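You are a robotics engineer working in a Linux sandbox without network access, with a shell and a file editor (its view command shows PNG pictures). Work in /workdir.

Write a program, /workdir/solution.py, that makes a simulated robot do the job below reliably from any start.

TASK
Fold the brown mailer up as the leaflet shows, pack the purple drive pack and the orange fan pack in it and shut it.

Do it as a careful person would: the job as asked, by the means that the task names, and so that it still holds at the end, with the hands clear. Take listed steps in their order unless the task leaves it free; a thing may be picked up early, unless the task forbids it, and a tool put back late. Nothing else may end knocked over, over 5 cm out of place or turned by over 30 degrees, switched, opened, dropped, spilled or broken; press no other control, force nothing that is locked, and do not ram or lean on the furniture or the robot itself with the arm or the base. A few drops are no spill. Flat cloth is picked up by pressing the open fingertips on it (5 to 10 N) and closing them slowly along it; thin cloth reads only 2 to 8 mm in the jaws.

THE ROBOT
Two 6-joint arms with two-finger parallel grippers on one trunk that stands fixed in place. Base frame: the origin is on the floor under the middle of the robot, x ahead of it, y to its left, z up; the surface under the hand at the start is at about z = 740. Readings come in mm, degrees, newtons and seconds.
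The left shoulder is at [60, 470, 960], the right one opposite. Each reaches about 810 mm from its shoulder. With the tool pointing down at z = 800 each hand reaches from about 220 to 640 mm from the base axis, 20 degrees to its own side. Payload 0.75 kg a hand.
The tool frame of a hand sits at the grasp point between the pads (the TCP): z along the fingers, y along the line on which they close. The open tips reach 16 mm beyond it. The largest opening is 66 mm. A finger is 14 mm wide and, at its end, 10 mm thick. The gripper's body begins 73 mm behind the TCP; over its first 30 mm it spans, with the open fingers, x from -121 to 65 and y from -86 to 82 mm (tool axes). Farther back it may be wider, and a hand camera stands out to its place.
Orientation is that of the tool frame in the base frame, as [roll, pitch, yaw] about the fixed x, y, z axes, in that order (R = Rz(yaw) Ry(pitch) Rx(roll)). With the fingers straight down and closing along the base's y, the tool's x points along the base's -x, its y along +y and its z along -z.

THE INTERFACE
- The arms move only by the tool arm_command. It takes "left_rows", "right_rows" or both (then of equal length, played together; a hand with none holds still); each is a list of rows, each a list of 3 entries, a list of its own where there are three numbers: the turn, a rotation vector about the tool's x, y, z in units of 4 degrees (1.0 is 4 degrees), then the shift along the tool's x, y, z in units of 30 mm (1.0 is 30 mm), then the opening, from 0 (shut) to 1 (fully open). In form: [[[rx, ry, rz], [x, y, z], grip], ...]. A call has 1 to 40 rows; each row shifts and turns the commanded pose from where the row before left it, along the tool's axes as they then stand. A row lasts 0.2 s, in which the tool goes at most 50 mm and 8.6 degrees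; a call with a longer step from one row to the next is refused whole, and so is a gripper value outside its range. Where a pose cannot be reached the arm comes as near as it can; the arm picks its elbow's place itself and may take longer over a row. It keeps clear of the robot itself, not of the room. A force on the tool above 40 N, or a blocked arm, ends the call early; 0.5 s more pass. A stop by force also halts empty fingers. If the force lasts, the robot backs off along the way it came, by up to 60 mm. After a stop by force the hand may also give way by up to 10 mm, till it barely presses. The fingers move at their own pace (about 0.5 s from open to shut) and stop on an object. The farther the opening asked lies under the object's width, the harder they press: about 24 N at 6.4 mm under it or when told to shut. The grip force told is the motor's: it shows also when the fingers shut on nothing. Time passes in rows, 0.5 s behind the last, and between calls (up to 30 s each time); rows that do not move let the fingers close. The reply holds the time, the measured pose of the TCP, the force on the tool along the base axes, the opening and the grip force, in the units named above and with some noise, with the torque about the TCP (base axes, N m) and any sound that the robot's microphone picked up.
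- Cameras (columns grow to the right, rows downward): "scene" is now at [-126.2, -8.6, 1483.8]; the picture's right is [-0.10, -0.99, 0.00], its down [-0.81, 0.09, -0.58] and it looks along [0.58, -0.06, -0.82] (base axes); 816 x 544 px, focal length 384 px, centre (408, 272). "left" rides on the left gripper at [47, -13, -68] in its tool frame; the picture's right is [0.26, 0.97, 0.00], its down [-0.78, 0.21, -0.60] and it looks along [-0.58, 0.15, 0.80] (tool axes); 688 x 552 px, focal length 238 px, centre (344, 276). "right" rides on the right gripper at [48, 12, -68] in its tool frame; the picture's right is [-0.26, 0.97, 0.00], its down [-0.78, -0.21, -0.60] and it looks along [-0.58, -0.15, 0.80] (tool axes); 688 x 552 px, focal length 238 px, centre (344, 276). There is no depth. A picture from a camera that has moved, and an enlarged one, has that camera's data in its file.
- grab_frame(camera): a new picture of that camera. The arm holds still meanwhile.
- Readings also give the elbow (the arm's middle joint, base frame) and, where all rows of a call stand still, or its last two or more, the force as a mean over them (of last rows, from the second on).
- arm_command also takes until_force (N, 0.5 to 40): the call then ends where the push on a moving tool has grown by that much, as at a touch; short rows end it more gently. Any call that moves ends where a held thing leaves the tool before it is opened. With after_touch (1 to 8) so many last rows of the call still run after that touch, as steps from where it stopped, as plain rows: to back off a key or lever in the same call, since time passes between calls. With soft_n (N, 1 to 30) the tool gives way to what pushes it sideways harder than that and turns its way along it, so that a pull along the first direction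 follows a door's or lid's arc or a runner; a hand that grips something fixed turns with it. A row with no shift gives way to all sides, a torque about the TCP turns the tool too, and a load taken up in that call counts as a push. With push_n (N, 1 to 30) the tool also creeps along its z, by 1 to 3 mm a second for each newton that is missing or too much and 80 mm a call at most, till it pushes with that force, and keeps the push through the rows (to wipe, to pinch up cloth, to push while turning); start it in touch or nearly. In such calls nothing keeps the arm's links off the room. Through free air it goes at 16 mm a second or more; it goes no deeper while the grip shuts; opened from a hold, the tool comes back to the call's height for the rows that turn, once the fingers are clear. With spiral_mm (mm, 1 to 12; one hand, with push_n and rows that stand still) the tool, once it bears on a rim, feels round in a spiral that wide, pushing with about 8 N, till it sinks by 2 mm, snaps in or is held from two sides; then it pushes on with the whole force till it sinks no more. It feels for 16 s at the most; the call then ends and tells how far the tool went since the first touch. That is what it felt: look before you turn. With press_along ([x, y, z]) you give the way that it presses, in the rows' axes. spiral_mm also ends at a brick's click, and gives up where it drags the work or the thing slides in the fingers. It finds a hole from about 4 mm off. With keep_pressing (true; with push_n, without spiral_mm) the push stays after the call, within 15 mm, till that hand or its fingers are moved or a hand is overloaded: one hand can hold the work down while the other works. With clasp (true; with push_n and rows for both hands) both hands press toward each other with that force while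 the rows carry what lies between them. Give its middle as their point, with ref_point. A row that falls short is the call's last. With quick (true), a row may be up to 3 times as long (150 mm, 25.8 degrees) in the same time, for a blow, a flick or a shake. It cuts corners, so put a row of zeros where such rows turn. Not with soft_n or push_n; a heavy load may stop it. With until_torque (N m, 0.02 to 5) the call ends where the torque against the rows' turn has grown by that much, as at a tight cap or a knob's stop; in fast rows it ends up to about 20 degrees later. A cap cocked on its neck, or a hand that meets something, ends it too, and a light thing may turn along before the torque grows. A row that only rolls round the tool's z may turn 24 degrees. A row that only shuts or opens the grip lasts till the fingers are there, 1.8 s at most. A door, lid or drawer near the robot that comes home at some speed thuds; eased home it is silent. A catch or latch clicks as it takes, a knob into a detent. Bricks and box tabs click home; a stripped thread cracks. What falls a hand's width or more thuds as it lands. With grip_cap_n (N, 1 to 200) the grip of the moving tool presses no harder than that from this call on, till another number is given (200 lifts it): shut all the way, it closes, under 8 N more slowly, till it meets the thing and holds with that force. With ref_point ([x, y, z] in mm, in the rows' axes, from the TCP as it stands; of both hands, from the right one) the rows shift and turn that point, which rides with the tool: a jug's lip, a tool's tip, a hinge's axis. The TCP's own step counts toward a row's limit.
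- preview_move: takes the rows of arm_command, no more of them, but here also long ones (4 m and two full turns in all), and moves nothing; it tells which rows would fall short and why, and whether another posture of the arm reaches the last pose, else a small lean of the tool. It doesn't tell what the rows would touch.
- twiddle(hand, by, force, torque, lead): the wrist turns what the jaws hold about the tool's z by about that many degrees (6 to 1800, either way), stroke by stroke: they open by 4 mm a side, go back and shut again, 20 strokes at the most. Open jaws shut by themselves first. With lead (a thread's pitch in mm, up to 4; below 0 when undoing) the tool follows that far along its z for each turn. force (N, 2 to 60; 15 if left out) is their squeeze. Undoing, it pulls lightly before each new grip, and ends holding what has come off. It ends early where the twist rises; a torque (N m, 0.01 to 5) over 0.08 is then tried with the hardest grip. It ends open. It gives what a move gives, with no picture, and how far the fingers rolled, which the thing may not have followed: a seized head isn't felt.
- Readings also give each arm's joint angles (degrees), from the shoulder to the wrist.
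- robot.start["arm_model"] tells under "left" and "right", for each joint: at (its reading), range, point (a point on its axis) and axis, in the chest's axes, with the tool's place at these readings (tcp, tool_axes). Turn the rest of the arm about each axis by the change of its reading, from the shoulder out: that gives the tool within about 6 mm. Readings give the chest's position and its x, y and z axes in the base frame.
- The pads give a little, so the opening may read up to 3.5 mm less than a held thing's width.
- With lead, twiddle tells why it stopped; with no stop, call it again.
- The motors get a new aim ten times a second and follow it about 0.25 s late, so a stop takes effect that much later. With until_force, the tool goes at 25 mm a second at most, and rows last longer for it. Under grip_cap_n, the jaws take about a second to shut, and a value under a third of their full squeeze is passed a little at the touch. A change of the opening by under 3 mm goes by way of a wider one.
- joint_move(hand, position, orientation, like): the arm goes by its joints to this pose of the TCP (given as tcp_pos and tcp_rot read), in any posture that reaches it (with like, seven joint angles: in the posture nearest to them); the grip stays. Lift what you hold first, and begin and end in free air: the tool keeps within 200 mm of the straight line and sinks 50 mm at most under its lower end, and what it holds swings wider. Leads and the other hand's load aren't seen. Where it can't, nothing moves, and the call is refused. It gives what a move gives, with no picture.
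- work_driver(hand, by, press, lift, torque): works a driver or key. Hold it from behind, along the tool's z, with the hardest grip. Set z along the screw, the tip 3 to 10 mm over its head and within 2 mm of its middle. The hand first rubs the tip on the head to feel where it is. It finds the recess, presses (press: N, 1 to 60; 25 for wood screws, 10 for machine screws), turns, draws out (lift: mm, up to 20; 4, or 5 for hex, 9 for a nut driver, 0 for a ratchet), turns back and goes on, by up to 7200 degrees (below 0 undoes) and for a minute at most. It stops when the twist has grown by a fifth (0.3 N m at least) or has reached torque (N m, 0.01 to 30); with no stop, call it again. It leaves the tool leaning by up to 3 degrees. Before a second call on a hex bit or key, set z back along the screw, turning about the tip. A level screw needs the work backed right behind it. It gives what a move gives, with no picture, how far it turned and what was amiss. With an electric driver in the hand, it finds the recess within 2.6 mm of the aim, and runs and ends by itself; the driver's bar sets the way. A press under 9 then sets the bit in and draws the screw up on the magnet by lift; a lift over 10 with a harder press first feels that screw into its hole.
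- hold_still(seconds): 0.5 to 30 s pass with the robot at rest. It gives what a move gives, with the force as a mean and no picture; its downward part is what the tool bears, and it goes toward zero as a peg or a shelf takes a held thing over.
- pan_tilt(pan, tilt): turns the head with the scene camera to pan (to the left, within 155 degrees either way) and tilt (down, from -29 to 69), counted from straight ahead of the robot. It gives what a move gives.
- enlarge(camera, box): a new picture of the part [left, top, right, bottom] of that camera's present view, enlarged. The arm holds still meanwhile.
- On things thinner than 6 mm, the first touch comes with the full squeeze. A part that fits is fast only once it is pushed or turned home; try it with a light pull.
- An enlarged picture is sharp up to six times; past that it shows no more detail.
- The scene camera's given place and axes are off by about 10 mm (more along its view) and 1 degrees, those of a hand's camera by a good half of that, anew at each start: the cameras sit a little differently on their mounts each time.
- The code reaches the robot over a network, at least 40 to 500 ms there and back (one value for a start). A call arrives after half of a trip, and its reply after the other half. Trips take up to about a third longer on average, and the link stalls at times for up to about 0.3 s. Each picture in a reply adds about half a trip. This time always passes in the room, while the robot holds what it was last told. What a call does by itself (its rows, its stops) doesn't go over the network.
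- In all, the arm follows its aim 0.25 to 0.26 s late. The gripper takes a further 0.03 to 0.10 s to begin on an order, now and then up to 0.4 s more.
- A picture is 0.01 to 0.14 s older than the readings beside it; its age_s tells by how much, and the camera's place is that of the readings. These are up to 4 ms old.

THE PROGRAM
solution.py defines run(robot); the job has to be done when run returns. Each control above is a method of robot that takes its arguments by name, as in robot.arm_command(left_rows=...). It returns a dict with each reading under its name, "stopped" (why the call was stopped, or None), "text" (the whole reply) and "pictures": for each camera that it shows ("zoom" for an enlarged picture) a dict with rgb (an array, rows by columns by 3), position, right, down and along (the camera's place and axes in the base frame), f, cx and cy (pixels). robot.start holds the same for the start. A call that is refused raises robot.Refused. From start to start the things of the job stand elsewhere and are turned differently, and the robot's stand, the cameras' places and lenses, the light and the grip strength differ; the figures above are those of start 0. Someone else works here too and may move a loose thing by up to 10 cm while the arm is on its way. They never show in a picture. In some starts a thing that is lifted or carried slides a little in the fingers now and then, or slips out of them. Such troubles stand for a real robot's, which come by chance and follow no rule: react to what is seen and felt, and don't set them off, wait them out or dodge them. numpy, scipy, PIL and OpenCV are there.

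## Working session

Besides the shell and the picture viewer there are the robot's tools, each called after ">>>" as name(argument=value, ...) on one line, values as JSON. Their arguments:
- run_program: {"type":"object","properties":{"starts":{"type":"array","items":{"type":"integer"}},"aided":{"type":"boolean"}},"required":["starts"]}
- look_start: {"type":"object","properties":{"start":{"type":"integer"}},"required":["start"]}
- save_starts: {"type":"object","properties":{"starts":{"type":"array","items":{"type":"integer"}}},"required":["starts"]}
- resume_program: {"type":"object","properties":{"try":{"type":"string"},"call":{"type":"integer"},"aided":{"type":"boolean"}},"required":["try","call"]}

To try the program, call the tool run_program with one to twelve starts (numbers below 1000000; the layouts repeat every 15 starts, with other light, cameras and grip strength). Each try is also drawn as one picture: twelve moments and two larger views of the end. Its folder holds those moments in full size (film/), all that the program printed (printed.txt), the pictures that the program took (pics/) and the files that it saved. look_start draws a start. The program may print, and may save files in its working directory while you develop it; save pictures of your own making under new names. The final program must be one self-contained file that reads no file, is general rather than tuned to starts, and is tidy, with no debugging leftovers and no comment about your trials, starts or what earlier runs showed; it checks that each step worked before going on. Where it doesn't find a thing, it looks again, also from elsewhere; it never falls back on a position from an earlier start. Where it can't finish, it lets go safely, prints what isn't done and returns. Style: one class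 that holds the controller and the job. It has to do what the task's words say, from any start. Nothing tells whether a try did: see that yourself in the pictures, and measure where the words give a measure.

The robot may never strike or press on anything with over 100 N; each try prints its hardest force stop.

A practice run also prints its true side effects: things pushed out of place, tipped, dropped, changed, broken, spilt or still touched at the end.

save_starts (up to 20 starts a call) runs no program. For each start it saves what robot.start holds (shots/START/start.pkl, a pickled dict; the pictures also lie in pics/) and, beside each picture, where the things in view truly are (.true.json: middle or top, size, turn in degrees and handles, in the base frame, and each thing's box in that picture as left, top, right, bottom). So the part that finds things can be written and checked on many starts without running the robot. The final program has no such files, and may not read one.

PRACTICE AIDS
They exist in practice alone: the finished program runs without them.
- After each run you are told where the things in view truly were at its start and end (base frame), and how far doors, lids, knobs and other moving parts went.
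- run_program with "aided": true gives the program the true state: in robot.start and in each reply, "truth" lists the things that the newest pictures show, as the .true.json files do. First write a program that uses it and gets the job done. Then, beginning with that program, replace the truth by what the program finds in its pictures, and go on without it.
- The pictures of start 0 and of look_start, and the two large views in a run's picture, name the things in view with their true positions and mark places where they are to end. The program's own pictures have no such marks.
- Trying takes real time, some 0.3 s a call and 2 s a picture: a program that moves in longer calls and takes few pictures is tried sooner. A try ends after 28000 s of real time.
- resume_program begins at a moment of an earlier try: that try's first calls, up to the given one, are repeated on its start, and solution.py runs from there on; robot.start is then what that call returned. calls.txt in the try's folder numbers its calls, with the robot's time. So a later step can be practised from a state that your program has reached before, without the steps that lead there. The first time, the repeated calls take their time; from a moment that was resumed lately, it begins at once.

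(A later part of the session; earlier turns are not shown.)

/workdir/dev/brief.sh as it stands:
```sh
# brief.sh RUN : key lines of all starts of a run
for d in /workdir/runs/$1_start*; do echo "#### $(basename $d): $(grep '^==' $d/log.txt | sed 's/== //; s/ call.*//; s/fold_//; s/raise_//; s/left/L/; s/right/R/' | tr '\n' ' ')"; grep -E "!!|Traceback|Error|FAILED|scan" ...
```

```bash
cd /workdir; ls runs/056_start44 | head -20; sed -n 75,80p runs/056_start44/calls.txt | cut -c1-600; cat dev/harness.py | head -150; grep -l "robot's body" runs/05*/log.txt
```

```text
calls.txt
film
film.png
log.txt
pics
printed.txt
q.pkl
solution.py
v000.jpg
v001.jpg
v002.jpg
v003.jpg
v004.jpg
v005.jpg
v006.jpg
v007.jpg
v008.jpg
v009.jpg
v010.jpg
v011.jpg
75 184.4 s grab_frame
76 187.4 s arm_command
77 188.5 s arm_command
78 189.5 s arm_command
79 190.5 s arm_command
80 195.2 s arm_command


# ======================================================================== dev harness
import pickle, copy, base64, traceback, time
np.set_printoptions(precision=1, suppress=True, linewidth=160)
LOG = open('log.txt', 'w')
def log(*a): print(*a, file=LOG, flush=True)
SHORT = {'front wall': 'front', 'back wall': 'back', 'lid': 'lid', 'tuck flap': 'tuck'}
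for sn in HANDS:
    for n, k in (('front ear', 'front ear'), ('back ear', 'back ear'), ('outer wall', 'outer'), ('wall top', 'top'), ('inner wall', 'inner'), ('lid wing', 'wing')): SHORT[sn + ' ' + n] = sn + ' ' + k
def abbr(n): return {'front': 'F', 'back': 'B'}.get(n, n if ' ' not in n else n[0].upper() + ''.join(w[0] for w in n.split()[1:]))
def _failed(self, *a): Exception.__init__(self, *a); log('   !! Failed:', Dev.n, *a)
Failed.__init__ = _failed
class Dev(MailerJob):
    shown = {}; n = 0; CK = {}; verbose = True; T = {}; last = None; nv = 0; VIEWS = []; A = {}; Q = []
    def call(self, name, **a):
        Dev.n += 1; r = super().call(name, **a)
        for l in r['text'].split('\n'):
            if any(w in l for w in ('sound', 'heard', 'short', 'click', 'thud')): log('   !!', Dev.n, l[:150])
        if r['stopped']: log('   !! stop', Dev.n, r['stopped'][:150])
        for t in r.get('truth', []):
            o = Dev.T.get(t['name'])
            if o and 'centre' in t and 'now' not in t and 'pack' in t['name'] and not any(self.held.values()) and np.linalg.norm(np.subtract(o['centre'], t['centre'])) > 4: log('   !! moved', Dev.n, t['name'], o['centre'], t['centre'])
            Dev.T[t['name']] = t
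        return r
    def truth(self):
        o = []; A = {}
        for t in self.reading.get('truth', []):
            if t['name'] == 'brown mailer':
                o.append(f"base{np.round((vec(*t['centre']) - self.frame()[0]) @ self.frame()[1]).astype(int)} {(t['yaw'] + 90 - self.x[2] + 180) % 360 - 180:.0f}" + (f" tilt{t['tilt']}" if t['tilt'] else ''))
            elif 'now' in t and t['name'][13:] in SHORT: A[SHORT[t['name'][13:]]] = t['now']
        self.A = {**self.A, **A}
        return ' '.join(o + [f'{abbr(n)}={A[n]:.0f}' for n in self.names if n in A and abs(A[n] - Dev.shown.get(n, 0)) > 1.9 and not Dev.shown.update({n: A[n]})])
    def tell(self, hs=()):
        o = f'#{Dev.n}'
        for h in hs:
            p = self.aimed(h)[0]
            o += f" {h[0]}{np.round(p).astype(int)} e{self.tip(h) - p} F{np.round(vec(*self.reading[h + '_contact_force']) @ self.frame()[1]).astype(int)} w{self.reading[h + '_gripper_width']:.1f}"
        for h in HANDS:
            if hs and h not in hs and self.load[h].any():
                F = np.round(vec(*self.reading[h + '_contact_force']) @ self.frame()[1]).astype(int); e = np.round(self.tip(h) - self.aimed(h)[0]).astype(int)
                o0 = getattr(self, 'oldH', np.zeros(6))
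                if np.abs(np.r_[e * 1.5, F] - o0).max() > 3.5: o += f' H{e}{F}'.replace('  ', ' '); self.oldH = np.r_[e * 1.5, F]
        t = self.truth()
        if hs or t != Dev.last: log(o, '|', t if t != Dev.last else '')
        Dev.last = t
    def play(self, tracks):
        try:
            super().play(tracks)
            for h, t in tracks.items():
                if not self.load[h].any(): Dev.Q.append((Dev.n, h, np.array([k[0] for k in t]), self.joints(h), self.trim[h] + np.zeros(6), getattr(self, 'quiet', 0)))
        finally:
            if self.verbose and not getattr(self, 'quiet', 0): self.tell(tracks)
    def squeeze(self, h, *a, **k):
        super().squeeze(h, *a, **k)
        if self.verbose: self.tell([h])
    def travel(self, *a, **k):
        self.quiet = getattr(self, 'quiet', 0) + 1
        try: super().travel(*a, **k)
        finally: self.quiet -= 1
    def clearance(self, *a):
        c = super().clearance(*a)
        if c < 8 and c < getattr(self, 'minc', 99) - 1: self.minc = c; log('   clearance', round(c, 1), 'at', Dev.n)
        return c
    def support(self, *a):
        self.sup = super().support(*a); return self.sup
    def keep(self, view, **k):
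        cv2.imwrite(f'v{Dev.nv:03d}.jpg', view['rgb'][:, :, ::-1], [1, 97])
        Dev.VIEWS.append(dict({k: v for k, v in view.items() if k not in ('rgb', 'layers')}, white=dict(self.white), i=Dev.nv, x=self.x.copy(), A=dict(self.A), mounts=self.mounts, aim=dict(self.aim), grip=dict(self.grip), **k))
        pickle.dump(Dev.VIEWS, open('views.pkl', 'wb')); Dev.nv += 1
    def fit(self, view, least=.5):
        x0, P0 = self.x.copy(), self.P.copy(); self.sup = np.zeros((2, 1)); ok = super().fit(view, least); f, n = self.sup.sum(1)
        t = self.truth(); Dev.last = t
        est = ' '.join(f'{abbr(n)}={self.angle(n):.0f}' for n in self.names[1:] if abs(self.angle(n) - self.A.get(n, 0)) > 4)
        log(f"#{Dev.n} v{Dev.nv} {view['camera']} {f / (n + 4):.2f}/{n:.0f}{'' if ok else ' NOFIT'} pose{self.x[:3]} d{self.x[:3] - x0[:3]} | {t}", '| EST ' + est if est else '')
        self.keep(view, x0=x0, P0=P0)
        return ok
    def scan(self, view, angles):
        a = {n: self.angle(n) for n in angles or ()}; r = super().scan(view, angles)
        if r: log('   scan', *[f'{n} {a[n]:.0f} -> {self.angle(n):.0f}' for n in a])
        return r
    def pack_truth(self, name):
        return next((t for n, t in Dev.T.items() if n.startswith(name) and 'centre' in t), None)
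    def spot(self, view, name):
        r = super().spot(view, name); t = self.pack_truth(name)
        log(f"#{Dev.n} v{Dev.nv} spot {view['camera']} {name} {r}", f"err {r[:2] - t['centre'][:2]} {(r[2] - t['yaw'] + 45) % 90 - 45:.1f} box{self.in_box(vec(*t['centre'][:2]))} z{t['centre'][2] - TABLE} tilt{t['tilt']}" if t and r is not None else '')
        self.keep(view, x0=self.x.copy(), P0=self.P.copy())
        return r
    def see_hold(self, hand):
        h0 = self.seat.copy(); super().see_hold(hand); t = self.pack_truth(self.held[hand])
        p, R = self.forward(hand, self.joints(hand) + self.error(hand))[:2]
        log(f'#{Dev.n} see_hold {h0} -> {self.seat}', f"true {(vec(*t['centre']) - p) @ R} tilt{t['tilt']}" if t else '')
    def plan_drag(self):
        r = super().plan_drag(); log('   plan', self.x[:3], r[len(r) // 2], r[-1], 'edge', self.edge); return r
    def fold(self, goals, step, *a):
        def marked(*a): self.mark('_'.join([step.__name__, *[k for k in a if isinstance(k, str)]])); step(*a)
        super().fold(goals, marked, *a)
    def lower_lid(self, h): self.mark('lower_lid'); super().lower_lid(h)
    def tuck_in(self, h): self.mark('tuck_in'); super().tuck_in(h)
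    def watch_lid(self, h):
        super().watch_lid(h); log(f"   watch lid {self.angle('lid'):.0f}/{self.A.get('lid')} tuck {self.angle('tuck'):.0f}/{self.A.get('tuck')} holder", self.holder and self.tip(self.holder))
    def pack(self, name): self.mark('pack_' + name); super().pack(name)
    def lay_out(self): self.mark('lay_out'); super().lay_out()
    def zoom(self, p=(20, 0, 30), r=150):
        o, M = self.frame(); self.picture('scene', o + M @ vec(*p), r); self.tell()
    def see(self, h): self.picture(h); self.tell()
    def wait(self, t): self.call('hold_still', seconds=t); self.tell()
    def cheat(self):
        self.truth()
        for n, a in self.A.items(): self.doubt(self.index(n), 1, a)
    def mark(self, name):
        d = {k: v for k, v in self.__dict__.items() if k in ('x', 'P', 'sent', 'aim', 'load', 'grip', 'white', 'trim', 'held', 'slack', 'mounts', 'A', 'packs', 'whole_scene', 'edge', 'holder', 'clicks', 'things', 'beyond', 'seat')}
        if 'whole_scene' in d: d['whole_scene'] = {k: (v if k != 'rgb' else v.shape) for k, v in d['whole_scene'].items() if k not in ('layers', 'hues')}
        d['reading'] = {k: v for k, v in self.reading.items() if k not in ('pictures', 'arm_model', 'truth', 'text')}
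        while name in Dev.CK: name += '+'
        Dev.CK[name] = (Dev.n, copy.deepcopy(d)); pickle.dump(Dev.Q, open('q.pkl', 'wb')); log(f'== {name} call {Dev.n} t={self.reading["time"]:.0f}')
def run(robot):
    if 'RESUME' in globals():
        import zlib
        j = Dev.__new__(Dev); j.robot = robot; j.random = np.random.default_rng(0); j.holder = None; j.clicks = j.effort = 0; j.build_model()
        sig = lambda r: np.r_[r['left_tcp_pos'], r['right_tcp_pos'], r['time']]
        Dev.n, d = pickle.loads(zlib.decompress(base64.b64decode(RESUME)))
        j.__dict__.update(d); j.reading.update(robot.start)
        j.whole_scene['rgb'] = np.zeros(j.whole_scene['rgb'], 'u1')
    else: j = Dev(robot)
    try: job(j); j.mark('end')
    except Failed as e: log('FAILED', e); print('FAILED', e); j.zoom()
    except Exception: log(traceback.format_exc()); print('CRASH')
runs/056_start44/log.txt
```

```bash
cd /workdir; T=14 bash dev/brief.sh 056 | grep -v start44 | cut -c1-420
```

```text
#### 056_start30: lay_out front_R back_L ear_R_back ear_R_front ear_L_back ear_L_front side_L side_R pack_orange pack_purple crease_tuck_R wing_R wing_L lower_lid tuck_in end 
   !! moved 430 orange fan pack [370.0, 68.0, 750.0] [368.0, 38.0, 750.0]
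#### 056_start31: lay_out front_L back_R ear_R_back ear_R_front ear_L_back ear_L_front side_L side_L+ side_R pack_orange pack_purple crease_tuck_L wing_L wing_R lower_lid tuck_in tuck_in+ end 
   !! Failed: 256 the left tab did not click home
   !! moved 401 orange fan pack [383.0, -47.0, 750.0] [381.0, -80.0, 750.0]
   !! moved 436 purple drive pack [380.0, 10.0, 750.0] [383.0, 11.0, 754.0]
   !! moved 436 orange fan pack [380.0, -80.0, 750.0] [381.0, -79.0, 754.0]
   !! moved 438 purple drive pack [383.0, 11.0, 754.0] [382.0, 11.0, 750.0]
   !! moved 463 purple drive pack [382.0, 11.0, 752.0] [387.0, 11.0, 758.0]
   !! moved 463 orange fan pack [381.0, -79.0, 752.0] [384.0, -79.0, 757.0]
   !! moved 464 purple drive pack [387.0, 11.0, 758.0] [385.0, 11.0, 750.0]
   !! moved 464 orange fan pack [384.0, -79.0, 757.0] [382.0, -79.0, 750.0]
   !! moved 490 orange fan pack [381.0, -82.0, 751.0] [376.0, -83.0, 751.0]
   !! moved 514 orange fan pack [377.0, -83.0, 750.0] [378.0, -77.0, 750.0]
   scan lid 92 -> 78 tuck 90 -> 82
   scan lid 89 -> 82 tuck 90 -> 70
#### 056_start32: lay_out front_R back_L ear_R_back ear_R_front ear_L_back ear_L_front side_L side_R pack_orange pack_purple crease_tuck_R wing_R wing_L lower_lid tuck_in end 
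   !! moved 351 orange fan pack [371.0, 35.0, 750.0] [372.0, 7.0, 750.0]
   !! moved 414 purple drive pack [369.0, 92.0, 750.0] [370.0, 92.0, 754.0]
   !! moved 414 orange fan pack [369.0, 8.0, 751.0] [370.0, 8.0, 755.0]
   !! moved 415 orange fan pack [370.0, 8.0, 755.0] [370.0, 8.0, 750.0]
#### 056_start33: lay_out front_L back_R ear_R_back ear_R_front ear_L_back ear_L_front side_L side_R pack_orange pack_purple crease_tuck_L wing_L wing_R lower_lid tuck_in end 
   !! moved 349 orange fan pack [416.0, -54.0, 750.0] [414.0, -84.0, 750.0]
   !! moved 372 purple drive pack [423.0, 2.0, 750.0] [419.0, 3.0, 750.0]
   !! moved 431 purple drive pack [420.0, -1.0, 751.0] [424.0, -1.0, 756.0]
   !! moved 431 orange fan pack [416.0, -86.0, 751.0] [418.0, -86.0, 756.0]
   !! moved 432 purple drive pack [424.0, -1.0, 756.0] [423.0, -1.0, 750.0]
   !! moved 432 orange fan pack [418.0, -86.0, 756.0] [417.0, -86.0, 750.0]
   scan lid 89 -> 90 tuck 90 -> 58
#### 056_start34: lay_out front_R back_L ear_R_back ear_R_front ear_L_back ear_L_front side_L side_R pack_orange pack_purple crease_tuck_R wing_R wing_L lower_lid tuck_in end 
   !! moved 404 orange fan pack [357.0, 17.0, 750.0] [358.0, -13.0, 750.0]
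   scan lid 89 -> 90 tuck 90 -> 58
#### 056_start35: lay_out front_R back_L ear_R_back ear_R_front ear_L_back ear_L_front side_L side_R pack_orange pack_purple crease_tuck_R wing_R wing_L lower_lid tuck_in end 
   !! moved 350 orange fan pack [372.0, 63.0, 750.0] [370.0, 33.0, 750.0]
   !! moved 413 orange fan pack [370.0, 34.0, 751.0] [373.0, 33.0, 754.0]
   !! moved 414 orange fan pack [373.0, 33.0, 754.0] [373.0, 34.0, 750.0]
   scan lid 89 -> 90 tuck 90 -> 58
#### 056_start36: lay_out front_R back_L ear_R_back ear_R_front ear_L_back ear_L_front side_L side_R pack_orange pack_purple crease_tuck_R wing_R wing_L lower_lid tuck_in end 
   !! moved 371 orange fan pack [358.0, 16.0, 750.0] [356.0, -11.0, 750.0]
   scan lid 89 -> 90 tuck 90 -> 58
#### 056_start37: lay_out front_L back_R ear_R_back ear_R_front ear_L_back ear_L_front side_L side_R pack_orange pack_purple crease_tuck_L wing_L wing_R lower_lid tuck_in end 
   !! moved 348 orange fan pack [412.0, -38.0, 750.0] [409.0, -73.0, 750.0]
   !! moved 432 purple drive pack [413.0, 16.0, 751.0] [418.0, 17.0, 756.0]
   !! moved 432 orange fan pack [407.0, -73.0, 751.0] [409.0, -72.0, 755.0]
   !! moved 433 purple drive pack [418.0, 17.0, 756.0] [417.0, 16.0, 750.0]
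   !! moved 433 orange fan pack [409.0, -72.0, 755.0] [410.0, -73.0, 750.0]
   !! moved 484 orange fan pack [408.0, -76.0, 750.0] [410.0, -70.0, 750.0]
#### 056_start39: lay_out front_R back_L ear_R_back ear_R_front ear_L_back ear_L_front side_L side_R pack_orange pack_purple crease_tuck_R wing_R wing_L lower_lid tuck_in end 
   !! moved 350 orange fan pack [410.0, 1.0, 750.0] [411.0, -26.0, 750.0]
   !! moved 413 purple drive pack [410.0, 57.0, 750.0] [411.0, 56.0, 754.0]
   !! moved 413 orange fan pack [410.0, -25.0, 751.0] [412.0, -26.0, 755.0]
   !! moved 414 purple drive pack [411.0, 56.0, 754.0] [412.0, 57.0, 750.0]
   !! moved 414 orange fan pack [412.0, -26.0, 755.0] [412.0, -25.0, 750.0]
#### 056_start41: lay_out front_L back_R ear_R_back ear_R_front ear_L_back ear_L_front side_L side_R pack_orange end 
   !! moved 346 orange fan pack [366.0, -37.0, 750.0] [372.0, -71.0, 750.0]
   !! Failed: 405 the orange pack does not lie in its place in the mailer
#### 056_start43: lay_out front_L back_R ear_R_back ear_R_front ear_L_back ear_L_front side_L side_R pack_orange pack_purple crease_tuck_L wing_L wing_R lower_lid tuck_in tuck_in+ end 
   !! moved 379 orange fan pack [359.0, -41.0, 750.0] [354.0, -74.0, 750.0]
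   !! moved 493 orange fan pack [350.0, -76.0, 750.0] [352.0, -70.0, 750.0]
   scan lid 92 -> 82 tuck 90 -> 70
   scan lid 89 -> 90 tuck 90 -> 58
   !! 77 right hand out of reach, approached as far as the arm can: row 2 (row 2: the arm would meet the robot's body; short by 3.0 mm and 0
   !! 78 right hand out of reach, approached as far as the arm can: row 1 (row 1: the arm would meet the robot's body; short by 7.0 mm and 0
   !! 79 right hand out of reach, approached as far as the arm can: row 1 (row 1: the arm would meet the robot's body; short by 6.0 mm and 1
   scan front 86 -> 0
   !! 103 right hand out of reach, approached as far as the arm can: row 3 (row 3: the arm would meet the robot's body; short by 4.0 mm and 
   !! 104 right hand out of reach, approached as far as the arm can: row 1 (row 1: the arm would meet the robot's body; short by 10.0 mm and
   !! 105 right hand out of reach, approached as far as the arm can: row 1 (row 1: the arm would meet the robot's body; short by 6.0 mm and 
   scan front 86 -> 0
   scan front 86 -> 24
   !! 154 right hand out of reach, approached as far as the arm can: row 3 (row 3: the arm would meet the robot's body; short by 3.0 mm and 
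   !! 155 right hand out of reach, approached as far as the arm can: row 1 (row 1: the arm would meet the robot's body; short by 9.0 mm and 
   !! 156 right hand out of reach, approached as far as the arm can: row 1 (row 1: the arm would meet the robot's body; short by 5.0 mm and 
   !! stop 158 stopped in row 8 (left hand): the force on the tool passed its limit at 40 N (the readings are from after the stop); the comm
   !! Failed: 158 a hand was stopped (stopped in row 8 (left hand): the force on the tool passed its limit at 40 N (the readings are from af
```

```bash
cd /workdir; sed -n '/== pack_orange/,$p' runs/056_start41/log.txt | cut -c1-200 | head -70
```

```text
== pack_orange call 320 t=915
#322 v70 spot scene orange [ 287.7 -307.3  137.6] err [-7.3  1.7] -0.4 box[ -63.3 -296.1] z8.0 tilt0
#325 v71 spot right orange [ 289.  -308.7  137.7] err [-6.   0.3] -0.3 box[ -63.3 -296.1] z8.0 tilt0
#326 r[ -69 -296    3] e[-1.  -0.3 -0.1] F[-1 -1  0] w65.9 | 
#327 r[ -69 -296    3] e[-1.1  0.8  0.3] F[-1  0  1] w48.9 | 
#328 r[ -69 -296   93] e[ 1.6 -0.6  0.2] F[ 2  1 -2] w48.9 | 
#332 v72 right 0.76/207 pose[355.5 -11.6   0.4] d[-0.6  0.9 -0.1] | base[3 0 1] 1 | EST Lt=90 Li=90
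#333 r[  6 -26  16] e[1.  0.7 1. ] F[1 2 0] w48.9 | 
#334 r[  6 -26   8] e[2.1 1.5 6.2] F[-2 -4  4] w48.9 | 
#335 r[  6 -26   8] e[1.8 1.1 5.2] F[-1 -2  1] w55.8 | 
#336 r[ -8 -26 107] e[-1.9 -0.8 -1. ] F[-1 -2 -1] w55.8 | 
#339 v73 scene 0.92/323 pose[356.  -12.5   0.4] d[ 0.5 -0.9  0.1] | base[3 0 1] 1 | EST Lt=90 Li=90
#341 v74 spot scene orange [363.3 -37.2   1.7] err [-2.7 -0.2] -0.3 box[  9.8 -24.6] z10.0 tilt0
#344 v75 right 0.74/59 pose[354.7 -13.6   0.5] d[-1.4 -1.1  0.1] | base[4 2 1] 0 | EST Lt=90 Li=90
#345 r[ 7 19 12] e[ 0.5 -3.   2.8] F[-2 -4  0] w0.1 | 
   !! moved 346 orange fan pack [366.0, -37.0, 750.0] [372.0, -71.0, 750.0]
#346 r[  7 -23  12] e[-0.1 -2.  -4.4] F[ 1  3 -1] w0.1 | base[4 0 1] 0
#347 r[-19   5 108] e[ 0.1 -1.7 -4.3] F[1 2 0] w0.1 | 
#350 v76 scene 0.92/321 pose[356.2 -14.5   0.4] d[ 1.5 -0.9 -0.2] | base[3 0 1] 1 | EST Lt=90 Li=90
#352 v77 spot scene orange [368.6 -72.5 100.2] err [-3.4 -1.5] -0.8 box[ 15.4 -56.6] z10.0 tilt0
#355 v78 right 0.80/73 pose[355.2 -14.7   0.1] d[-1.  -0.2 -0.3] | base[4 1 1] 1 | EST Lt=90 Li=90
#356 r[  8 -11  12] e[3.2 0.4 0.5] F[1 2 0] w0.1 | 
#357 r[  8 -23  12] e[-0.6 -1.7 -4.1] F[ 1  3 -1] w0.1 | 
#358 r[-18 -25 108] e[-1.  -0.9 -4.6] F[ 0 -1 -1] w0.1 | 
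#361 v79 scene 0.92/320 pose[356.1 -14.6   0.4] d[1.  0.1 0.2] | base[3 1 1] 1 | EST Lt=90 Li=90
#363 v80 spot scene orange [368.6 -72.7 100.1] err [-3.4 -1.7] -0.9 box[ 15.5 -56.5] z10.0 tilt0
#366 v81 right 0.80/72 pose[355.2 -14.9   0.2] d[-0.9 -0.3 -0.2] | base[4 1 1] 1 | EST Lt=90 Li=90
#367 r[  8 -11  12] e[ 1.6 -0.8 -0.4] F[0 0 0] w0.1 | 
#368 r[  8 -23  12] e[-0.3 -2.2 -4.4] F[ 1  2 -1] w0.1 | 
#369 r[-18 -25 108] e[-1.4 -1.8 -3.3] F[-1  1 -1] w0.1 | 
#372 v82 scene 0.92/320 pose[356.1 -14.7   0.4] d[0.9 0.2 0.2] | base[3 1 1] 1 | EST Lt=90 Li=90
#374 v83 spot scene orange [368.5 -73.3 100.6] err [-3.5 -1.3] -0.4 box[ 15.5 -57.4] z10.0 tilt0
#377 v84 right 0.80/71 pose[355.3 -14.9   0. ] d[-0.8 -0.1 -0.4] | base[4 1 1] 1 | EST Lt=90 Li=90
#378 r[  8 -12  12] e[ 3.1 -1.6  1.9] F[-1 -4  0] w0.1 | 
#379 r[  8 -23  12] e[ 1.3 -1.2 -2.4] F[-1 -1 -1] w0.1 | 
#380 r[-18 -25 108] e[ 0.4 -1.1 -3.7] F[1 2 0] w0.1 | 
#383 v85 scene 0.92/320 pose[356.  -14.8   0.4] d[0.8 0.  0.3] | base[3 1 1] 1 | EST Lt=90 Li=90
#385 v86 spot scene orange [368.5 -73.5  10.3] err [-3.5 -1.5] -0.7 box[ 15.6 -57.3] z10.0 tilt0
#388 v87 right 0.78/69 pose[355.3 -15.1   0.3] d[-0.7 -0.2 -0.1] | base[4 1 1] 1 | EST Lt=90 Li=90
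#389 r[  8 -12  12] e[ 1.2 -0.3 -1.5] F[-2 -1 -1] w0.1 | 
#390 r[  8 -23  12] e[ 0.7 -0.7 -4.7] F[ 2  4 -1] w0.1 | 
#391 r[-18 -25 108] e[-1.6 -2.4 -2.4] F[-1  0 -1] w0.1 | 
#394 v88 scene 0.92/320 pose[356.  -14.9   0.4] d[0.7 0.1 0.1] | base[3 1 1] 1 | EST Lt=90 Li=90
#396 v89 spot scene orange [368.5 -73.5 100.6] err [-3.5 -1.5] -0.4 box[ 15.6 -57.2] z10.0 tilt0
#399 v90 right 0.80/72 pose[355.3 -15.    0.2] d[-0.7 -0.1 -0.2] | base[4 1 1] 1 | EST Lt=90 Li=90
#400 r[  8 -12  12] e[1.6 0.4 0.6] F[ 1  1 -1] w0.1 | 
#401 r[  8 -23  12] e[-1.1 -1.1 -3.1] F[-1 -2 -1] w0.1 | 
#402 r[-18 -25 108] e[-2.1 -0.8 -3.4] F[-1 -2 -2] w0.1 | 
#405 v91 scene 0.92/320 pose[356.  -15.    0.4] d[0.7 0.  0.2] | base[3 1 1] 1 | EST Lt=90 Li=90
   !! Failed: 405 the orange pack does not lie in its place in the mailer
#406 l[-23 405 240] e[-2.2  0.1 -1.7] F[-1  1 -2] w65.8 | 
== end call 408 t=1114
```

```bash
cd /workdir; sed -n '/== crease_tuck/,$p' runs/056_start37/log.txt | cut -c1-200
```

```text
== crease_tuck_left call 398 t=1127
#402 v89 right 0.62/145 NOFIT pose[404.7 -12.1  -7.3] d[0. 0. 0.] | base[2 0 1] 0 | EST Lt=90 Li=90 Rt=90 Ri=90
#403 v90 scene 0.84/331 pose[404.8 -12.1  -7.3] d[0.1 0.  0. ] | base[2 0 1] 0 | EST Lt=90 Li=90 Rt=90 Ri=90
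#403 v91 right 0.61/143 pose[405.1 -13.   -7.1] d[ 0.3 -0.9  0.1] | base[2 1 1] 0 | EST Lt=90 Li=90 Rt=90 Ri=90
#404 r[ 71 -68 106] e[-0.6 -0.  -2.7] F[2 0 0] w30.1 | 
#405 r[ 71 -68 106] e[-0.7 -0.  -2.6] F[ 0 -1  0] w1.5 | base[2 1 2] 0 tilt1
#406 r[ 71 -68 106] e[-1.1 -0.2 -2.6] F[1 3 3] w1.5 | base[3 1 1] 0
#407 r[ 69 -68 107] e[-1.3 -1.3 -3.1] F[ 3  2 11] w1.5 | base[2 0 1] -1
#409 v92 left 0.85/199 pose[400.3 -14.7  -8.2] d[-4.8 -1.7 -1.1] | base[6 3 1] 0 | EST Lt=90 Li=90 Rt=90 Ri=90 Rw=-4
#410 l[102  63 180] e[-0.3 -1.4  0.2] F[ 1  0 -1] w30.4 | base[6 3 1] 1
#411 l[102  63 180] e[ 0.4 -1.3 -0.3] F[ 2 -1  1] w1.1 | 
#412 l[ 48  63 139] e[ 1.3 -1.4  4.9] F[ 3 -2  2] w1.0 | base[4 3 1] 1 tuck=118 Lw=-12
#414 l[ 59  63 172] e[-0.2 -0.8  1.4] F[ 0 -1 -2] w1.4 | base[4 3 1] 2 tuck=67 Lw=-1
#415 l[ 59  63 172] e[-0.3 -0.8  1.3] F[ 3 -1 -1] w30.6 H[-4 0 -4][0 1 9] | base[4 3 1] 1
#416 l[ 59 150 172] e[-0.6 -1.  -3.9] F[-1  0 -1] w30.6 | 
#418 v93 scene 0.92/310 pose[403.6 -13.3  -7. ] d[3.3 1.4 1.2] | base[1 1 1] -0 | EST Lt=90 Li=90 Rt=90 Ri=90
== fold_wing_left call 418 t=1195
#422 v94 left 0.74/104 pose[404.2 -14.2  -7.1] d[ 0.6 -0.9 -0.2] | base[1 2 1] 0 Rt=95 | EST Lt=90 Li=90 Rt=90 Ri=90
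#423 l[ 95 124  97] e[-0.8 -2.   0.4] F[ 4 -1 -1] w0.1 | base[1 2 1] 0
#424 l[ 61  42 112] e[-1.1 -1.  -0.4] F[ 1 -2 -1] w21.7 | base[2 2 2] 0 tilt1 Lw=158
#426 l[ 47  42 118] e[-3.8 -0.7 -5.2] F[ 0  0 -1] w66.1 | base[2 2 2] 0 tilt1 Lw=93
#427 l[ 47 125 118] e[-1.5  0.3 -3.3] F[-2  1  0] w66.1 | base[2 2 2] 0 tilt1
#431 v95 scene 0.91/309 pose[405.5 -13.6  -7.5] d[ 1.3  0.5 -0.4] | base[0 2 2] 1 tilt1 | EST Lt=90 Li=90 Rt=90 Ri=90
== fold_wing_right call 431 t=1245
   !! moved 432 purple drive pack [413.0, 16.0, 751.0] [418.0, 17.0, 756.0]
   !! moved 432 orange fan pack [407.0, -73.0, 751.0] [409.0, -72.0, 755.0]
#432 r[ 73 -68 106] e[-0.5 -1.2 -3.8] F[1 0 9] w1.4 | base[3 2 7] -1 tilt7 lid=-18
   !! moved 433 purple drive pack [418.0, 17.0, 756.0] [417.0, 16.0, 750.0]
   !! moved 433 orange fan pack [409.0, -72.0, 755.0] [410.0, -73.0, 750.0]
#433 r[ 73 -68 106] e[-2.2 -1.4 -7.5] F[1 0 1] w39.5 | base[4 2 1] -0 lid=-21
#434 r[  73 -165  106] e[-1.1 -1.4 -4.6] F[ 0  0 -2] w39.5 | base[4 2 1] -0
#440 v96 left 0.88/158 pose[405.3 -13.8  -8.1] d[-0.2 -0.2 -0.6] | base[4 2 1] 0 | EST Lt=90 Li=90 Rt=90 Ri=90
#441 l[ 0 97 59] e[-0.1 -1.7  2.9] F[-2  1  2] w59.8 | base[5 1 1] 0
#442 l[ 0 97 57] e[-0.4 -1.5  3.7] F[ 1  2 16] w59.7 | base[5 1 1] 0 Lfe=90
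#446 v97 right 0.65/108 NOFIT pose[405.3 -13.8  -8.1] d[0. 0. 0.] | base[5 1 1] 0 | EST Lt=90 Li=90 Rt=90 Ri=90
#447 v98 scene 0.91/303 pose[408.4 -14.5  -8. ] d[ 3.  -0.7  0.1] | base[1 2 1] 0 | EST Lt=90 Li=90 Rt=90 Ri=90
#447 v99 right 0.66/102 pose[409.2 -14.7  -7.5] d[ 0.9 -0.2  0.5] | base[1 2 1] -1 | EST Lt=90 Li=90 Rt=90 Ri=90
#448 r[  91 -124  100] e[ 0.4  0.3 -2.5] F[0 1 0] w0.0 H[-1 -2 3][ 1 2 17] | base[0 2 1] -1
#449 r[ 55 -42 113] e[-0.3  0.7 -2.3] F[1 0 0] w22.5 | base[0 1 1] -1 lid=-24 Rw=156
#451 r[ 41 -42 118] e[-2.4  0.3 -3.8] F[0 0 0] w65.6 | base[0 1 1] -1 Rw=93
#452 r[  41 -125  118] e[-0.5 -1.7 -1.6] F[0 0 0] w65.6 | base[0 1 1] -1
#456 v100 scene 0.91/308 pose[408.4 -15.9  -7.9] d[-0.9 -1.2 -0.4] | base[0 2 1] -0 | EST Lt=90 Li=90 Rt=90 Ri=90
== lower_lid call 456 t=1328
#459 r[ 85 -10 137] e[ 0.2 -0.9 -2.7] F[ 1 -1  0] w0.0 | base[0 1 1] -0 lid=-18
#460 r[-14 -10  94] e[-0.2 -0.   2. ] F[0 2 1] w0.0 | base[-1  1  1] -0 lid=62 tuck=70
#462 r[ 52 -10 134] e[ 0.1 -1.4 -0.5] F[-1 -1 -1] w0.0 | base[-1  1  1] -0 lid=36
#466 v101 right 0.85/156 pose[407.7 -14.7  -7.6] d[-0.7  1.2  0.3] | base[0 0 1] -0 | EST Lt=90 Li=90 Rt=90 Ri=90
   watch lid 38/36.2 tuck 68/70.0 holder [-3.  94.5 59. ]
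== tuck_in call 466 t=1374
#470 r[-23  15 132] e[-2.   0.6 -0.1] F[-3 -3 -1] w53.8 | base[ 1 -1  1] -0
#471 r[-24  15 123] e[-3.2  1.2 -2.3] F[-1  0  0] w49.3 | base[ 1 -1  1] -0 lid=39 tuck=78
#472 r[-22  15 115] e[-4.6  0.8 -3.4] F[-1 -1  0] w49.3 | base[ 1 -1  1] -0 lid=42 tuck=89
#473 r[-19  15 108] e[-4.2  0.8 -3.1] F[-1  0  0] w46.7 | base[ 1 -1  1] -0 tuck=103
#474 r[-17  15 100] e[-4.9  1.1 -0.6] F[-3 -3  1] w37.8 | base[ 1 -1  1] -0 lid=48 tuck=115
#475 r[-21  15  91] e[-5.1  0.1 -2.8] F[ 0 -1  1] w32.4 | base[ 1 -1  1] -0 lid=58 tuck=117
#476 r[-24  15  86] e[-3.6  1.8 -2.1] F[-1  0  1] w33.7 | base[ 1 -1  1] -0 lid=62 tuck=113
#477 r[-28  15  82] e[-2.8  2.5  0.2] F[0 2 1] w32.6 | base[ 1 -1  1] -0 lid=65 tuck=107
#478 r[-30  15  79] e[-3.4  0.1 -1.4] F[0 0 0] w32.0 | base[ 1 -1  1] -0 lid=71 tuck=102
#479 r[-37  15  78] e[0.4 0.  0.1] F[-1 -4  0] w38.5 | base[ 1 -1  1] -0
#480 r[-45  15  72] e[2.  0.6 3.1] F[3 2 1] w49.3 | base[ 1 -1  1] -0 lid=77 tuck=99
#481 r[-49  15  63] e[ 5.4  2.6 11.5] F[ 1 -1  8] w53.1 | base[ 1 -1  1] -0
#482 r[-49  15  53] e[ 6.   4.8 18.2] F[ 1 -4 13] w53.8 | 
#483 r[-49  15  53] e[ 5.5  4.6 17.7] F[ 1 -3 16] w54.1 | 
   !! moved 484 orange fan pack [408.0, -76.0, 750.0] [410.0, -70.0, 750.0]
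#485 r[-49  15 103] e[-2.1 -0.1 -3.3] F[1 2 0] w53.4 | base[ 0 -1  1] -0 lid=89 tuck=90 Rw=130
#489 v102 right 0.90/147 pose[405.7 -16.5  -7.6] d[-2.  -1.8 -0. ] | base[1 1 1] -0 | EST Lt=90 Li=90 Rt=90 Ri=90 Rw=92
   watch lid 87/88.7 tuck 90/90.7 holder [-2.  96.  58.3]
== end call 494 t=1476
```

```bash
cd /workdir; for r in runs/055_start* runs/056_start*; do echo "## $r"; sed -n '/== pack_orange/,/== crease/p' $r/log.txt | grep -E "spot scene|  12\] e" | cut -c1-150 | grep -v "box\[.*[0-9][0-9][0-9]\.[0-9 ]*\]" ; done | sed 's/  */ /g; s/spot scene //; s/z10.0 tilt0//' | grep -A12 "## runs/056" | head -90
```

```text
## runs/056_start30
#425 v90 orange [373.5 67.1 175.4] err [ 3.5 -0.9] -0.6 box[ 2. -24.3] 
#430 l[ 6 -23 12] e[ 0.4 0.7 -1.1] F[ 1 -1 0] w0.0 | 
#436 v93 orange [370.9 38. 87. ] err [ 2.9 -0. ] -1.0 box[ 3. -54.5] 
#458 v98 purple [375.5 123. 84.6] err [4.5 0. ] -1.4 box[-0.5 30.2] 
## runs/056_start31
#396 v85 orange [384.6 -48.2 176.1] err [ 1.6 -1.2] -0.9 box[ 6.9 -24.5] 
#401 r[ 8 -23 12] e[ 1.1 0.2 -3.1] F[0 0 0] w0.4 | 
#407 v88 orange [382.7 -81.4 176.6] err [ 1.7 -1.4] -0.4 box[ 7. -57.3] 
#429 v93 purple [382.4 8.9 86.8] err [ 2.4 -1.1] -1.2 box[ 1.5 32.2] 
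## runs/056_start32
#346 v76 orange [375.2 32.6 1.3] err [ 4.2 -2.4] 0.3 box[ 1.4 -24.4] 
#351 l[ 6 -23 12] e[-2. 0.7 -0.2] F[ 0 -1 0] w0.0 | 
#357 v79 orange [375.5 5.1 91.7] err [ 3.5 -1.9] -0.3 box[ 3. -52.7] 
#379 v84 purple [373.8 89.2 88.8] err [ 3.8 -1.8] -0.2 box[-0.3 31. ] 
## runs/056_start33
#344 v76 orange [418.6 -56.1 173.6] err [ 2.6 -2.1] -0.4 box[ 6.1 -23.7] 
#349 r[ 8 -23 12] e[ 0.1 -0.8 -2.1] F[2 3 0] w0.0 | 
#355 v79 orange [417.4 -86.9 85. ] err [ 3.4 -2.9] -0.0 box[ 7.6 -53.4] 
#377 v84 purple [424.4 0.1 84.6] err [ 5.4 -2.9] -3.4 box[ 1.5 36.4] 
#396 v88 purple [422.9 -3.9 82.3] err [ 3.9 -2.9] -2.7 box[ 1.5 32.3] 
## runs/056_start34
#399 v83 orange [360. 18. 179.] err [3. 1.] -0.0 box[ 1.8 -26.2] 
#404 l[ 5 -23 12] e[-1.2 -1. 1. ] F[-1 2 0] w0.0 | 
#410 v86 orange [360.8 -12.3 93.9] err [2.8 0.7] -0.1 box[ 3.5 -56.3] 
#432 v91 purple [361.6 74.1 88.7] err [3.6 1.1] -0.3 box[ 1.1 29.5] 
## runs/056_start35
#345 v74 orange [373.1 62.1 85.2] err [ 1.1 -0.9] 0.2 box[ 6.8 -24. ] 
#350 l[ 8 -23 12] e[-1.5 0.1 0.7] F[ 0 -2 0] w0.1 | 
#356 v77 orange [371. 32.1 87.6] err [ 1. -0.9] 0.6 box[ 7.4 -54.1] 
#378 v82 purple [374.2 117.9 84.6] err [-0.8 -1.1] 0.6 box[ 4.9 31.8] 
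## runs/056_start36
#366 v86 orange [370.7 15.3 176.9] err [12.7 -0.7] -0.1 box[ -3.9 -28.7] 
#371 l[ 8 -23 12] e[ 0.9 -0.7 0.7] F[ 1 -2 0] w0.1 | 
#377 v89 orange [369.2 -11.7 87.4] err [13.2 -0.7] 0.4 box[ -3.3 -55.8] 
#399 v94 purple [371.3 73.5 84.1] err [12.3 -0.5] 0.1 box[-7.5 28.9] 
## runs/056_start37
#343 v74 orange [411.7 -37. 172.4] err [-0.3 1. ] -0.6 box[ 9.4 -24.7] 
#348 r[ 8 -23 12] e[-1.1 -1.4 -2.4] F[-1 0 -1] w0.0 | 
#354 v77 orange [408.9 -72.9 83.2] err [-0.1 0.1] -0.8 box[ 10.8 -59.5] 
#358 r[ 8 -16 12] e[-0.5 -1.3 -1. ] F[-2 -2 0] w0.0 | 
#359 r[ 8 -23 12] e[-0.6 -1.2 -3.8] F[ 1 3 -1] w0.0 | 
#365 v80 orange [408.8 -73. 83.5] err [-0.2 0. ] -0.5 box[ 10.9 -59.3] 
#369 r[ 8 -16 12] e[-0.6 -1. -1.3] F[ 1 3 -1] w0.0 | 
#370 r[ 8 -23 12] e[-0.3 0.1 -3.2] F[ 2 3 -1] w0.0 | 
#376 v83 orange [408.8 -73.1 83.2] err [-0.2 -0.1] -0.8 box[ 10.9 -59.2] 
#398 v88 purple [413.8 16.8 81.9] err [-0.2 -0.2] -1.1 box[ 5.5 30.1] 
## runs/056_start39
#345 v78 orange [408.4 1.8 0.1] err [-1.6 0.8] 0.1 box[ 8.3 -26.1] 
#350 l[ 7 -23 12] e[-0.2 2.4 -0.1] F[-1 3 0] w0.0 | 
#356 v81 orange [409.9 -25.2 1.2] err [-1.1 0.8] 0.2 box[ 10.4 -53.6] 
#378 v86 purple [407.7 57.3 87.8] err [-2.3 0.3] -0.2 box[ 7.3 28.9] 
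## runs/056_start41
#341 v74 orange [363.3 -37.2 1.7] err [-2.7 -0.2] -0.3 box[ 9.8 -24.6] 
#346 r[ 7 -23 12] e[-0.1 -2. -4.4] F[ 1 3 -1] w0.1 | base[4 0 1] 0
#352 v77 orange [368.6 -72.5 100.2] err [-3.4 -1.5] -0.8 box[ 15.4 -56.6] 
#356 r[ 8 -11 12] e[3.2 0.4 0.5] F[1 2 0] w0.1 | 
#357 r[ 8 -23 12] e[-0.6 -1.7 -4.1] F[ 1 3 -1] w0.1 | 
#363 v80 orange [368.6 -72.7 100.1] err [-3.4 -1.7] -0.9 box[ 15.5 -56.5] 
#367 r[ 8 -11 12] e[ 1.6 -0.8 -0.4] F[0 0 0] w0.1 | 
#368 r[ 8 -23 12] e[-0.3 -2.2 -4.4] F[ 1 2 -1] w0.1 | 
#374 v83 orange [368.5 -73.3 100.6] err [-3.5 -1.3] -0.4 box[ 15.5 -57.4] 
#378 r[ 8 -12 12] e[ 3.1 -1.6 1.9] F[-1 -4 0] w0.1 | 
#379 r[ 8 -23 12] e[ 1.3 -1.2 -2.4] F[-1 -1 -1] w0.1 | 
#385 v86 orange [368.5 -73.5 10.3] err [-3.5 -1.5] -0.7 box[ 15.6 -57.3] 
--
## runs/056_start43
#374 v83 orange [358.1 -38.9 83.1] err [-0.9 2.1] -0.9 box[ 9.6 -27.7] 
#379 r[ 8 -23 12] e[-0.6 0.3 -3. ] F[ 0 1 -2] w0.0 | 
#385 v86 orange [353.9 -72.3 173.2] err [-0.1 1.7] 0.2 box[ 8.5 -60.8] 
#407 v91 purple [361.4 17.4 83.5] err [-0.6 1.4] -0.5 box[ 6.8 29.4] 
## runs/056_start44
```

```bash
cd /workdir; cat src/e_find.py
```

```text
    def picture(self, camera, middle=None, radius=None):
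        """A new picture; of the part round a point (base frame) if one is given."""
        if middle is None:
            return self.prepare(self.call('grab_frame', camera=camera)['pictures'][camera], camera)
        whole = self.whole_scene if camera == 'scene' else self.picture(camera)
        height, width = whole['rgb'].shape[:2]
        pixel, depth = self.project(whole, *self.camera(whole, self.x)[:2], middle)
        half = min(whole['f'] * radius / depth, height / 2) * vec(width / height, 1)
        pixel = np.clip(pixel, half, (width, height) - half)
        box = [int(round(k)) for k in (*(pixel - half), *(pixel + half))]
        return self.prepare(self.call('enlarge', camera=camera, box=box)['pictures']['zoom'], camera)

    def view_of_mailer(self, camera):
        if camera in HANDS:
            self.doubt(PLAY[camera], (0.15, 0.2, 0.2, 0.3, 0.3, 0.4), 0)
            return self.picture(camera)
        origin, axes = self.frame()
        return self.picture(camera, origin + axes @ vec(60, 0, 20), 190)

    def loosen(self, scale):
        """Allows for the mailer having shifted, and its folds having given, since the last look."""
        self.doubt(POSE, scale * vec(4, 4, 2))
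        self.doubt(FOLDS, min(scale, 1.5) * self.slack[FOLDS])

    def match(self, view, angles, least=0.7):
        """Fits the estimate to a picture, in which some folds may stand at any of the given angles."""
        fitted = self.fit(view, least)
        return self.fit(view, least) if self.scan(view, angles) else fitted

    def look(self, hand, angles=None):
        """Brings the estimate up to date with a hand's camera."""
        view, before = self.view_of_mailer(hand), self.x[:2].copy()
        self.loosen(0.4)
        if self.match(view, angles):
            return True
        self.gauge()
        if np.linalg.norm(self.x[:2] - before) > 20:
            raise Failed('the mailer was not where it had been')
        return self.match(view, angles, 0.55)

    def gauge(self, goals=None):
        """Brings the estimate up to date with the head camera; folds may stand anywhere on the way to their goals."""
        angles = {name: np.arange(min(low, 0), high + 11, 7 * len(goals) - 3) for name, (low, high) in (goals or {}).items()}
        before = self.x.copy(), self.P.copy()
        with suppress(Failed):
            for scale in (1, 4, None):
                if scale is None:
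                    self.find_mailer(angles)
                view = self.view_of_mailer('scene')
                self.loosen(scale or 1)
                if self.match(view, angles, 0.6 if scale is None else 0.7):
                    return
        self.x, self.P = before
        raise Failed('the mailer does not look as it should')

    def likeness(self, view, x):
        """How well a picture bears out the model's edges and, seen from the head, that the model covers what is brown."""
        found, seen = self.support(view, x, 2.0).sum(1)
        if view['camera'] in HANDS:
            return found - 0.5 * seen
        eye, axes = self.camera(view, x)[:2]
        brown, free = view['layers'][::4, ::4, 0], view['layers'][::4, ::4, 2]
        shape = np.zeros(brown.shape, np.uint8)
        for R, t, (_, _, outline) in zip(*self.placed(x), self.panels.values()):
            pixels = self.project(view, eye, axes, np.c_[outline, np.ones(len(outline))] @ R.T + t)[0]
            cv2.fillPoly(shape, [np.int32(np.rint(np.clip(pixels, -4000, 4000) / 4))], 1)
        pixel = 4 * np.linalg.norm(self.frame()[0] - eye) / view['f']
        return found - 0.5 * seen + (np.clip((brown - 0.17) / 0.1, -1, 1) * free)[shape > 0].sum() * pixel ** 2 / 150

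    def scan(self, view, angles):
        """Tries folds at these angles, and starts them afresh where the picture bears them out clearly better."""
        if not angles:
            return False
        where = [self.index(name) for name in angles]
        tries = np.tile(self.x, (np.prod([len(k) for k in angles.values()]), 1))
        tries[:, where] = np.stack(np.meshgrid(*angles.values()), -1).reshape(-1, len(where))
        scores = np.array([self.likeness(view, x) for x in tries])
        best = tries[scores.argmax(), where]
        better = scores.max() > self.likeness(view, self.x) + 2.5 and np.abs(best - self.x[where]).max() > 4
        if better:
            self.expect(dict(zip(angles, best)), 2 + 2 * len(angles))
        return better

    def top_view(self, view, image, xs, ys, height):
        points = np.dstack([*np.meshgrid(xs, ys), np.full((len(ys), len(xs)), TABLE + height)])
        return self.sample(image, self.project(view, *self.camera(view, self.x)[:2], points)[0])

    def match_outline(self, view, yaws):
        """Lays the mailer's outline on the picture in all places and these turns; returns the best score and pose."""
        xs, ys = np.arange(-100, 950, 3.0), np.arange(-690, 690, 3.0)
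        layers = self.top_view(view, view['layers'], xs, ys, 1)
        free = layers[..., 2] > 0.9
        bench = free & (np.abs(xs - 450) < 200) & (np.abs(ys) < 330)[:, None]
        table = np.percentile(layers[..., 0][bench], 25) if bench.any() else 0
        brown = np.float32(np.clip((layers[..., 0] - table - 0.17) / 0.12, -1, 1) * free)
        eye, x, best = self.camera(view, self.x)[0], self.x.copy(), (-1, None)
        for x[2] in yaws:
            shape = np.zeros((191, 191), np.float32)
            for R, t, (_, _, outline) in zip(*self.placed(x), self.panels.values()):
                rays = np.c_[outline, np.ones(len(outline))] @ R.T + t - eye
                shadow = (eye + rays * (TABLE + 1 - eye[2]) / rays[:, 2:])[:, :2]
                cv2.fillPoly(shape, [np.int32(np.rint((shadow - x[:2]) / 3 + 95))], 1)
            shape = 2 * shape - cv2.dilate(shape, np.ones((17, 17)))
            _, score, _, (i, j) = cv2.minMaxLoc(cv2.matchTemplate(brown, shape / np.abs(shape).sum(), cv2.TM_CCORR))
            if score > best[0]:
                best = score, (xs[i + 95], ys[j + 95], x[2])
        return best

    def find_mailer(self, folds=()):
        """Searches the whole bench for the mailer, with the head turned other ways if need be."""
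        yaws = np.arange(-60, 61, 3) if self.x[FOLDS].any() else np.arange(-180, 180, 3)
        for head in (None, (0, 50), (15, 56), (-15, 56), (0, 54)):
            if head:
                self.call('pan_tilt', pan=head[0], tilt=head[1])
                self.doubt(HEAD, (1, 1, 1, 0.2, 0.2, 0.2))
            self.whole_scene = self.picture('scene')
            score, pose = self.match_outline(self.whole_scene, yaws)
            if score > 0.35:
                self.doubt(POSE, (20, 20, 4), pose)
                self.doubt([self.index(name) for name in folds], 15)
                self.fit(self.whole_scene, 0.4)
                if self.fit(self.view_of_mailer('scene'), 0.5):
                    return
        raise Failed('the mailer was not found')

    def fit_fingertips(self, view):
        """Fixes a hand camera on its mount by the upper corners of the open fingertips."""
        hand = view['camera']
        own = MOUNT[hand]

        def corners(error):
            eye, axes = self.mounts[hand]
            half = self.reading[hand + '_gripper_width'] / 2
            return self.project(view, eye + axes @ error[:3], axes @ turn(error[3:]),
                                np.array([(8.7, -half, TIP), (8.7, half, TIP)]))[0]

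        light = view['layers'][..., 1]
        dark = cv2.morphologyEx(np.uint8(light < np.percentile(light, 95) - 1.0), cv2.MORPH_OPEN, np.ones((2, 2)))
        parts = cv2.connectedComponents(dark)[1]
        expected, seen = corners(self.x[own]), []
        for pixel, inward in zip(expected, (1, -1)):
            rows, columns = np.nonzero(np.isin(parts, [k for k in np.unique(parts[-1]) if k]))
            points = np.c_[columns, rows]
            points = points[(np.abs(points - pixel) < (65, 55)).all(1)]
            if len(points) < 50:
                return False
            lead = points @ (0.6 * inward, -1)
            seen.append(points[lead > lead.max() - 1].mean(0) + (0.3 * inward - 0.5, -0.8))
        H = np.zeros((4, len(self.x)))
        H[:, own] = np.transpose([(corners(self.x[own] + step) - expected).ravel() for step in np.eye(6)])
        miss, spread = (seen - expected).ravel(), H @ self.P @ H.T + np.eye(4)
        if miss @ np.linalg.solve(spread, miss) > 30:
            return False
        gain = self.P @ H.T @ np.linalg.inv(spread)
        self.x, self.P = self.x + gain @ miss, self.P - gain @ H @ self.P
        return True

    def fit_outline(self, view, hull, size, placing, guesses):
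        """Lays a pack on a coloured patch, which may be partly hidden; returns the misfit (mm) and the unknowns.

        placing turns the unknowns into the pack's middle and axes in the base frame.
        """
        eye, axes = self.camera(view, self.x)[:2]
        corners = (np.mgrid[0:2, 0:2, 0:2].reshape(3, -1).T - 0.5) * size
        ways = np.array([cos(np.arange(0, 360, 7.5)), sin(np.arange(0, 360, 7.5))])
        extent = (hull @ ways).max(0) + 0.5

        def misses(unknowns):
            middle, R = placing(unknowns)
            pixels, depth = self.project(view, eye, axes, middle + corners @ R.T)
            miss = (extent - (pixels @ ways).max(0)) * depth.mean() / view['f']
            return np.where(miss > 0, miss, -1.5 * np.log1p(np.abs(miss) / 1.5))

        best = min((least_squares(misses, guess, max_nfev=25) for guess in guesses), key=lambda result: result.cost)
        return np.sqrt(np.mean(best.fun ** 2)), best.x

    def patches(self, view, name):
        """The patches of a pack's colour on the bench: outline in the picture, and middle, sides and yaw from above."""
        eye, axes = self.camera(view, self.x)[:2]
        for hull in view['blobs'][name]:
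            rays = np.c_[(hull - (view['cx'] - 0.5, view['cy'] - 0.5)) / view['f'], np.ones(len(hull))] @ axes.T
            if rays[:, 2].max() < -0.1:
                middle, sides, yaw = cv2.minAreaRect(np.float32(eye + rays * (TABLE + 12 - eye[2]) / rays[:, 2:])[:, :2].copy())
                if 170 < middle[0] < 780 and abs(middle[1]) < 560:
                    yield hull, middle, sides, yaw

    def spot(self, view, name):
        """Where a pack lies, as x, y and yaw in the base frame, if this picture shows it."""
        size, eye = PACKS[name], self.camera(view, self.x)[0]
        found = [(1.8 + 0.8 * np.linalg.norm(eye - self.frame()[0]) / view['f'], None)]
        for hull, middle, sides, yaw in self.patches(view, name):
            if 0.4 < sides[0] * sides[1] / (size[0] * size[1]) < 2.5:
                found.append(self.fit_outline(view, hull, size, lambda k: (vec(*k[:2], TABLE + 1 + size[2] / 2), turn(Z, k[2])),
                                              [(*middle, yaw + k) for k in (0, 45, 90)]))
        return min(found, key=lambda option: option[0])[1]

    def find_pack(self, name):
        """Looks for a pack with the head camera, and then from above with the hands' cameras."""
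        self.whole_scene = self.picture('scene')
        likely = [patch[1] for patch in self.patches(self.whole_scene, name)]
        for near in (*likely, self.x, self.packs.get(name, (520, 300)), (360, -300)):
            place = self.spot(self.picture('scene', vec(*near[:2], TABLE), 130), name)
            if place is not None:
                return place
        origin, axes = self.frame()
        for hand, s in SIDE.items():
            for x, y, azimuth, tilt in ((400, 260, -90, 0), (500, 200, -30, 30), (340, 60, -60, 0)):
                self.travel(hand, (vec(x, s * y, TABLE + 230) - origin) @ axes, axes.T @ down(s * azimuth, tilt), over=230)
                place = self.spot(self.picture(hand), name)
                if place is not None:
                    break
            self.park(hand, 230)
            if place is not None:
                return place
        raise Failed(f'the {name} pack was not found')
```

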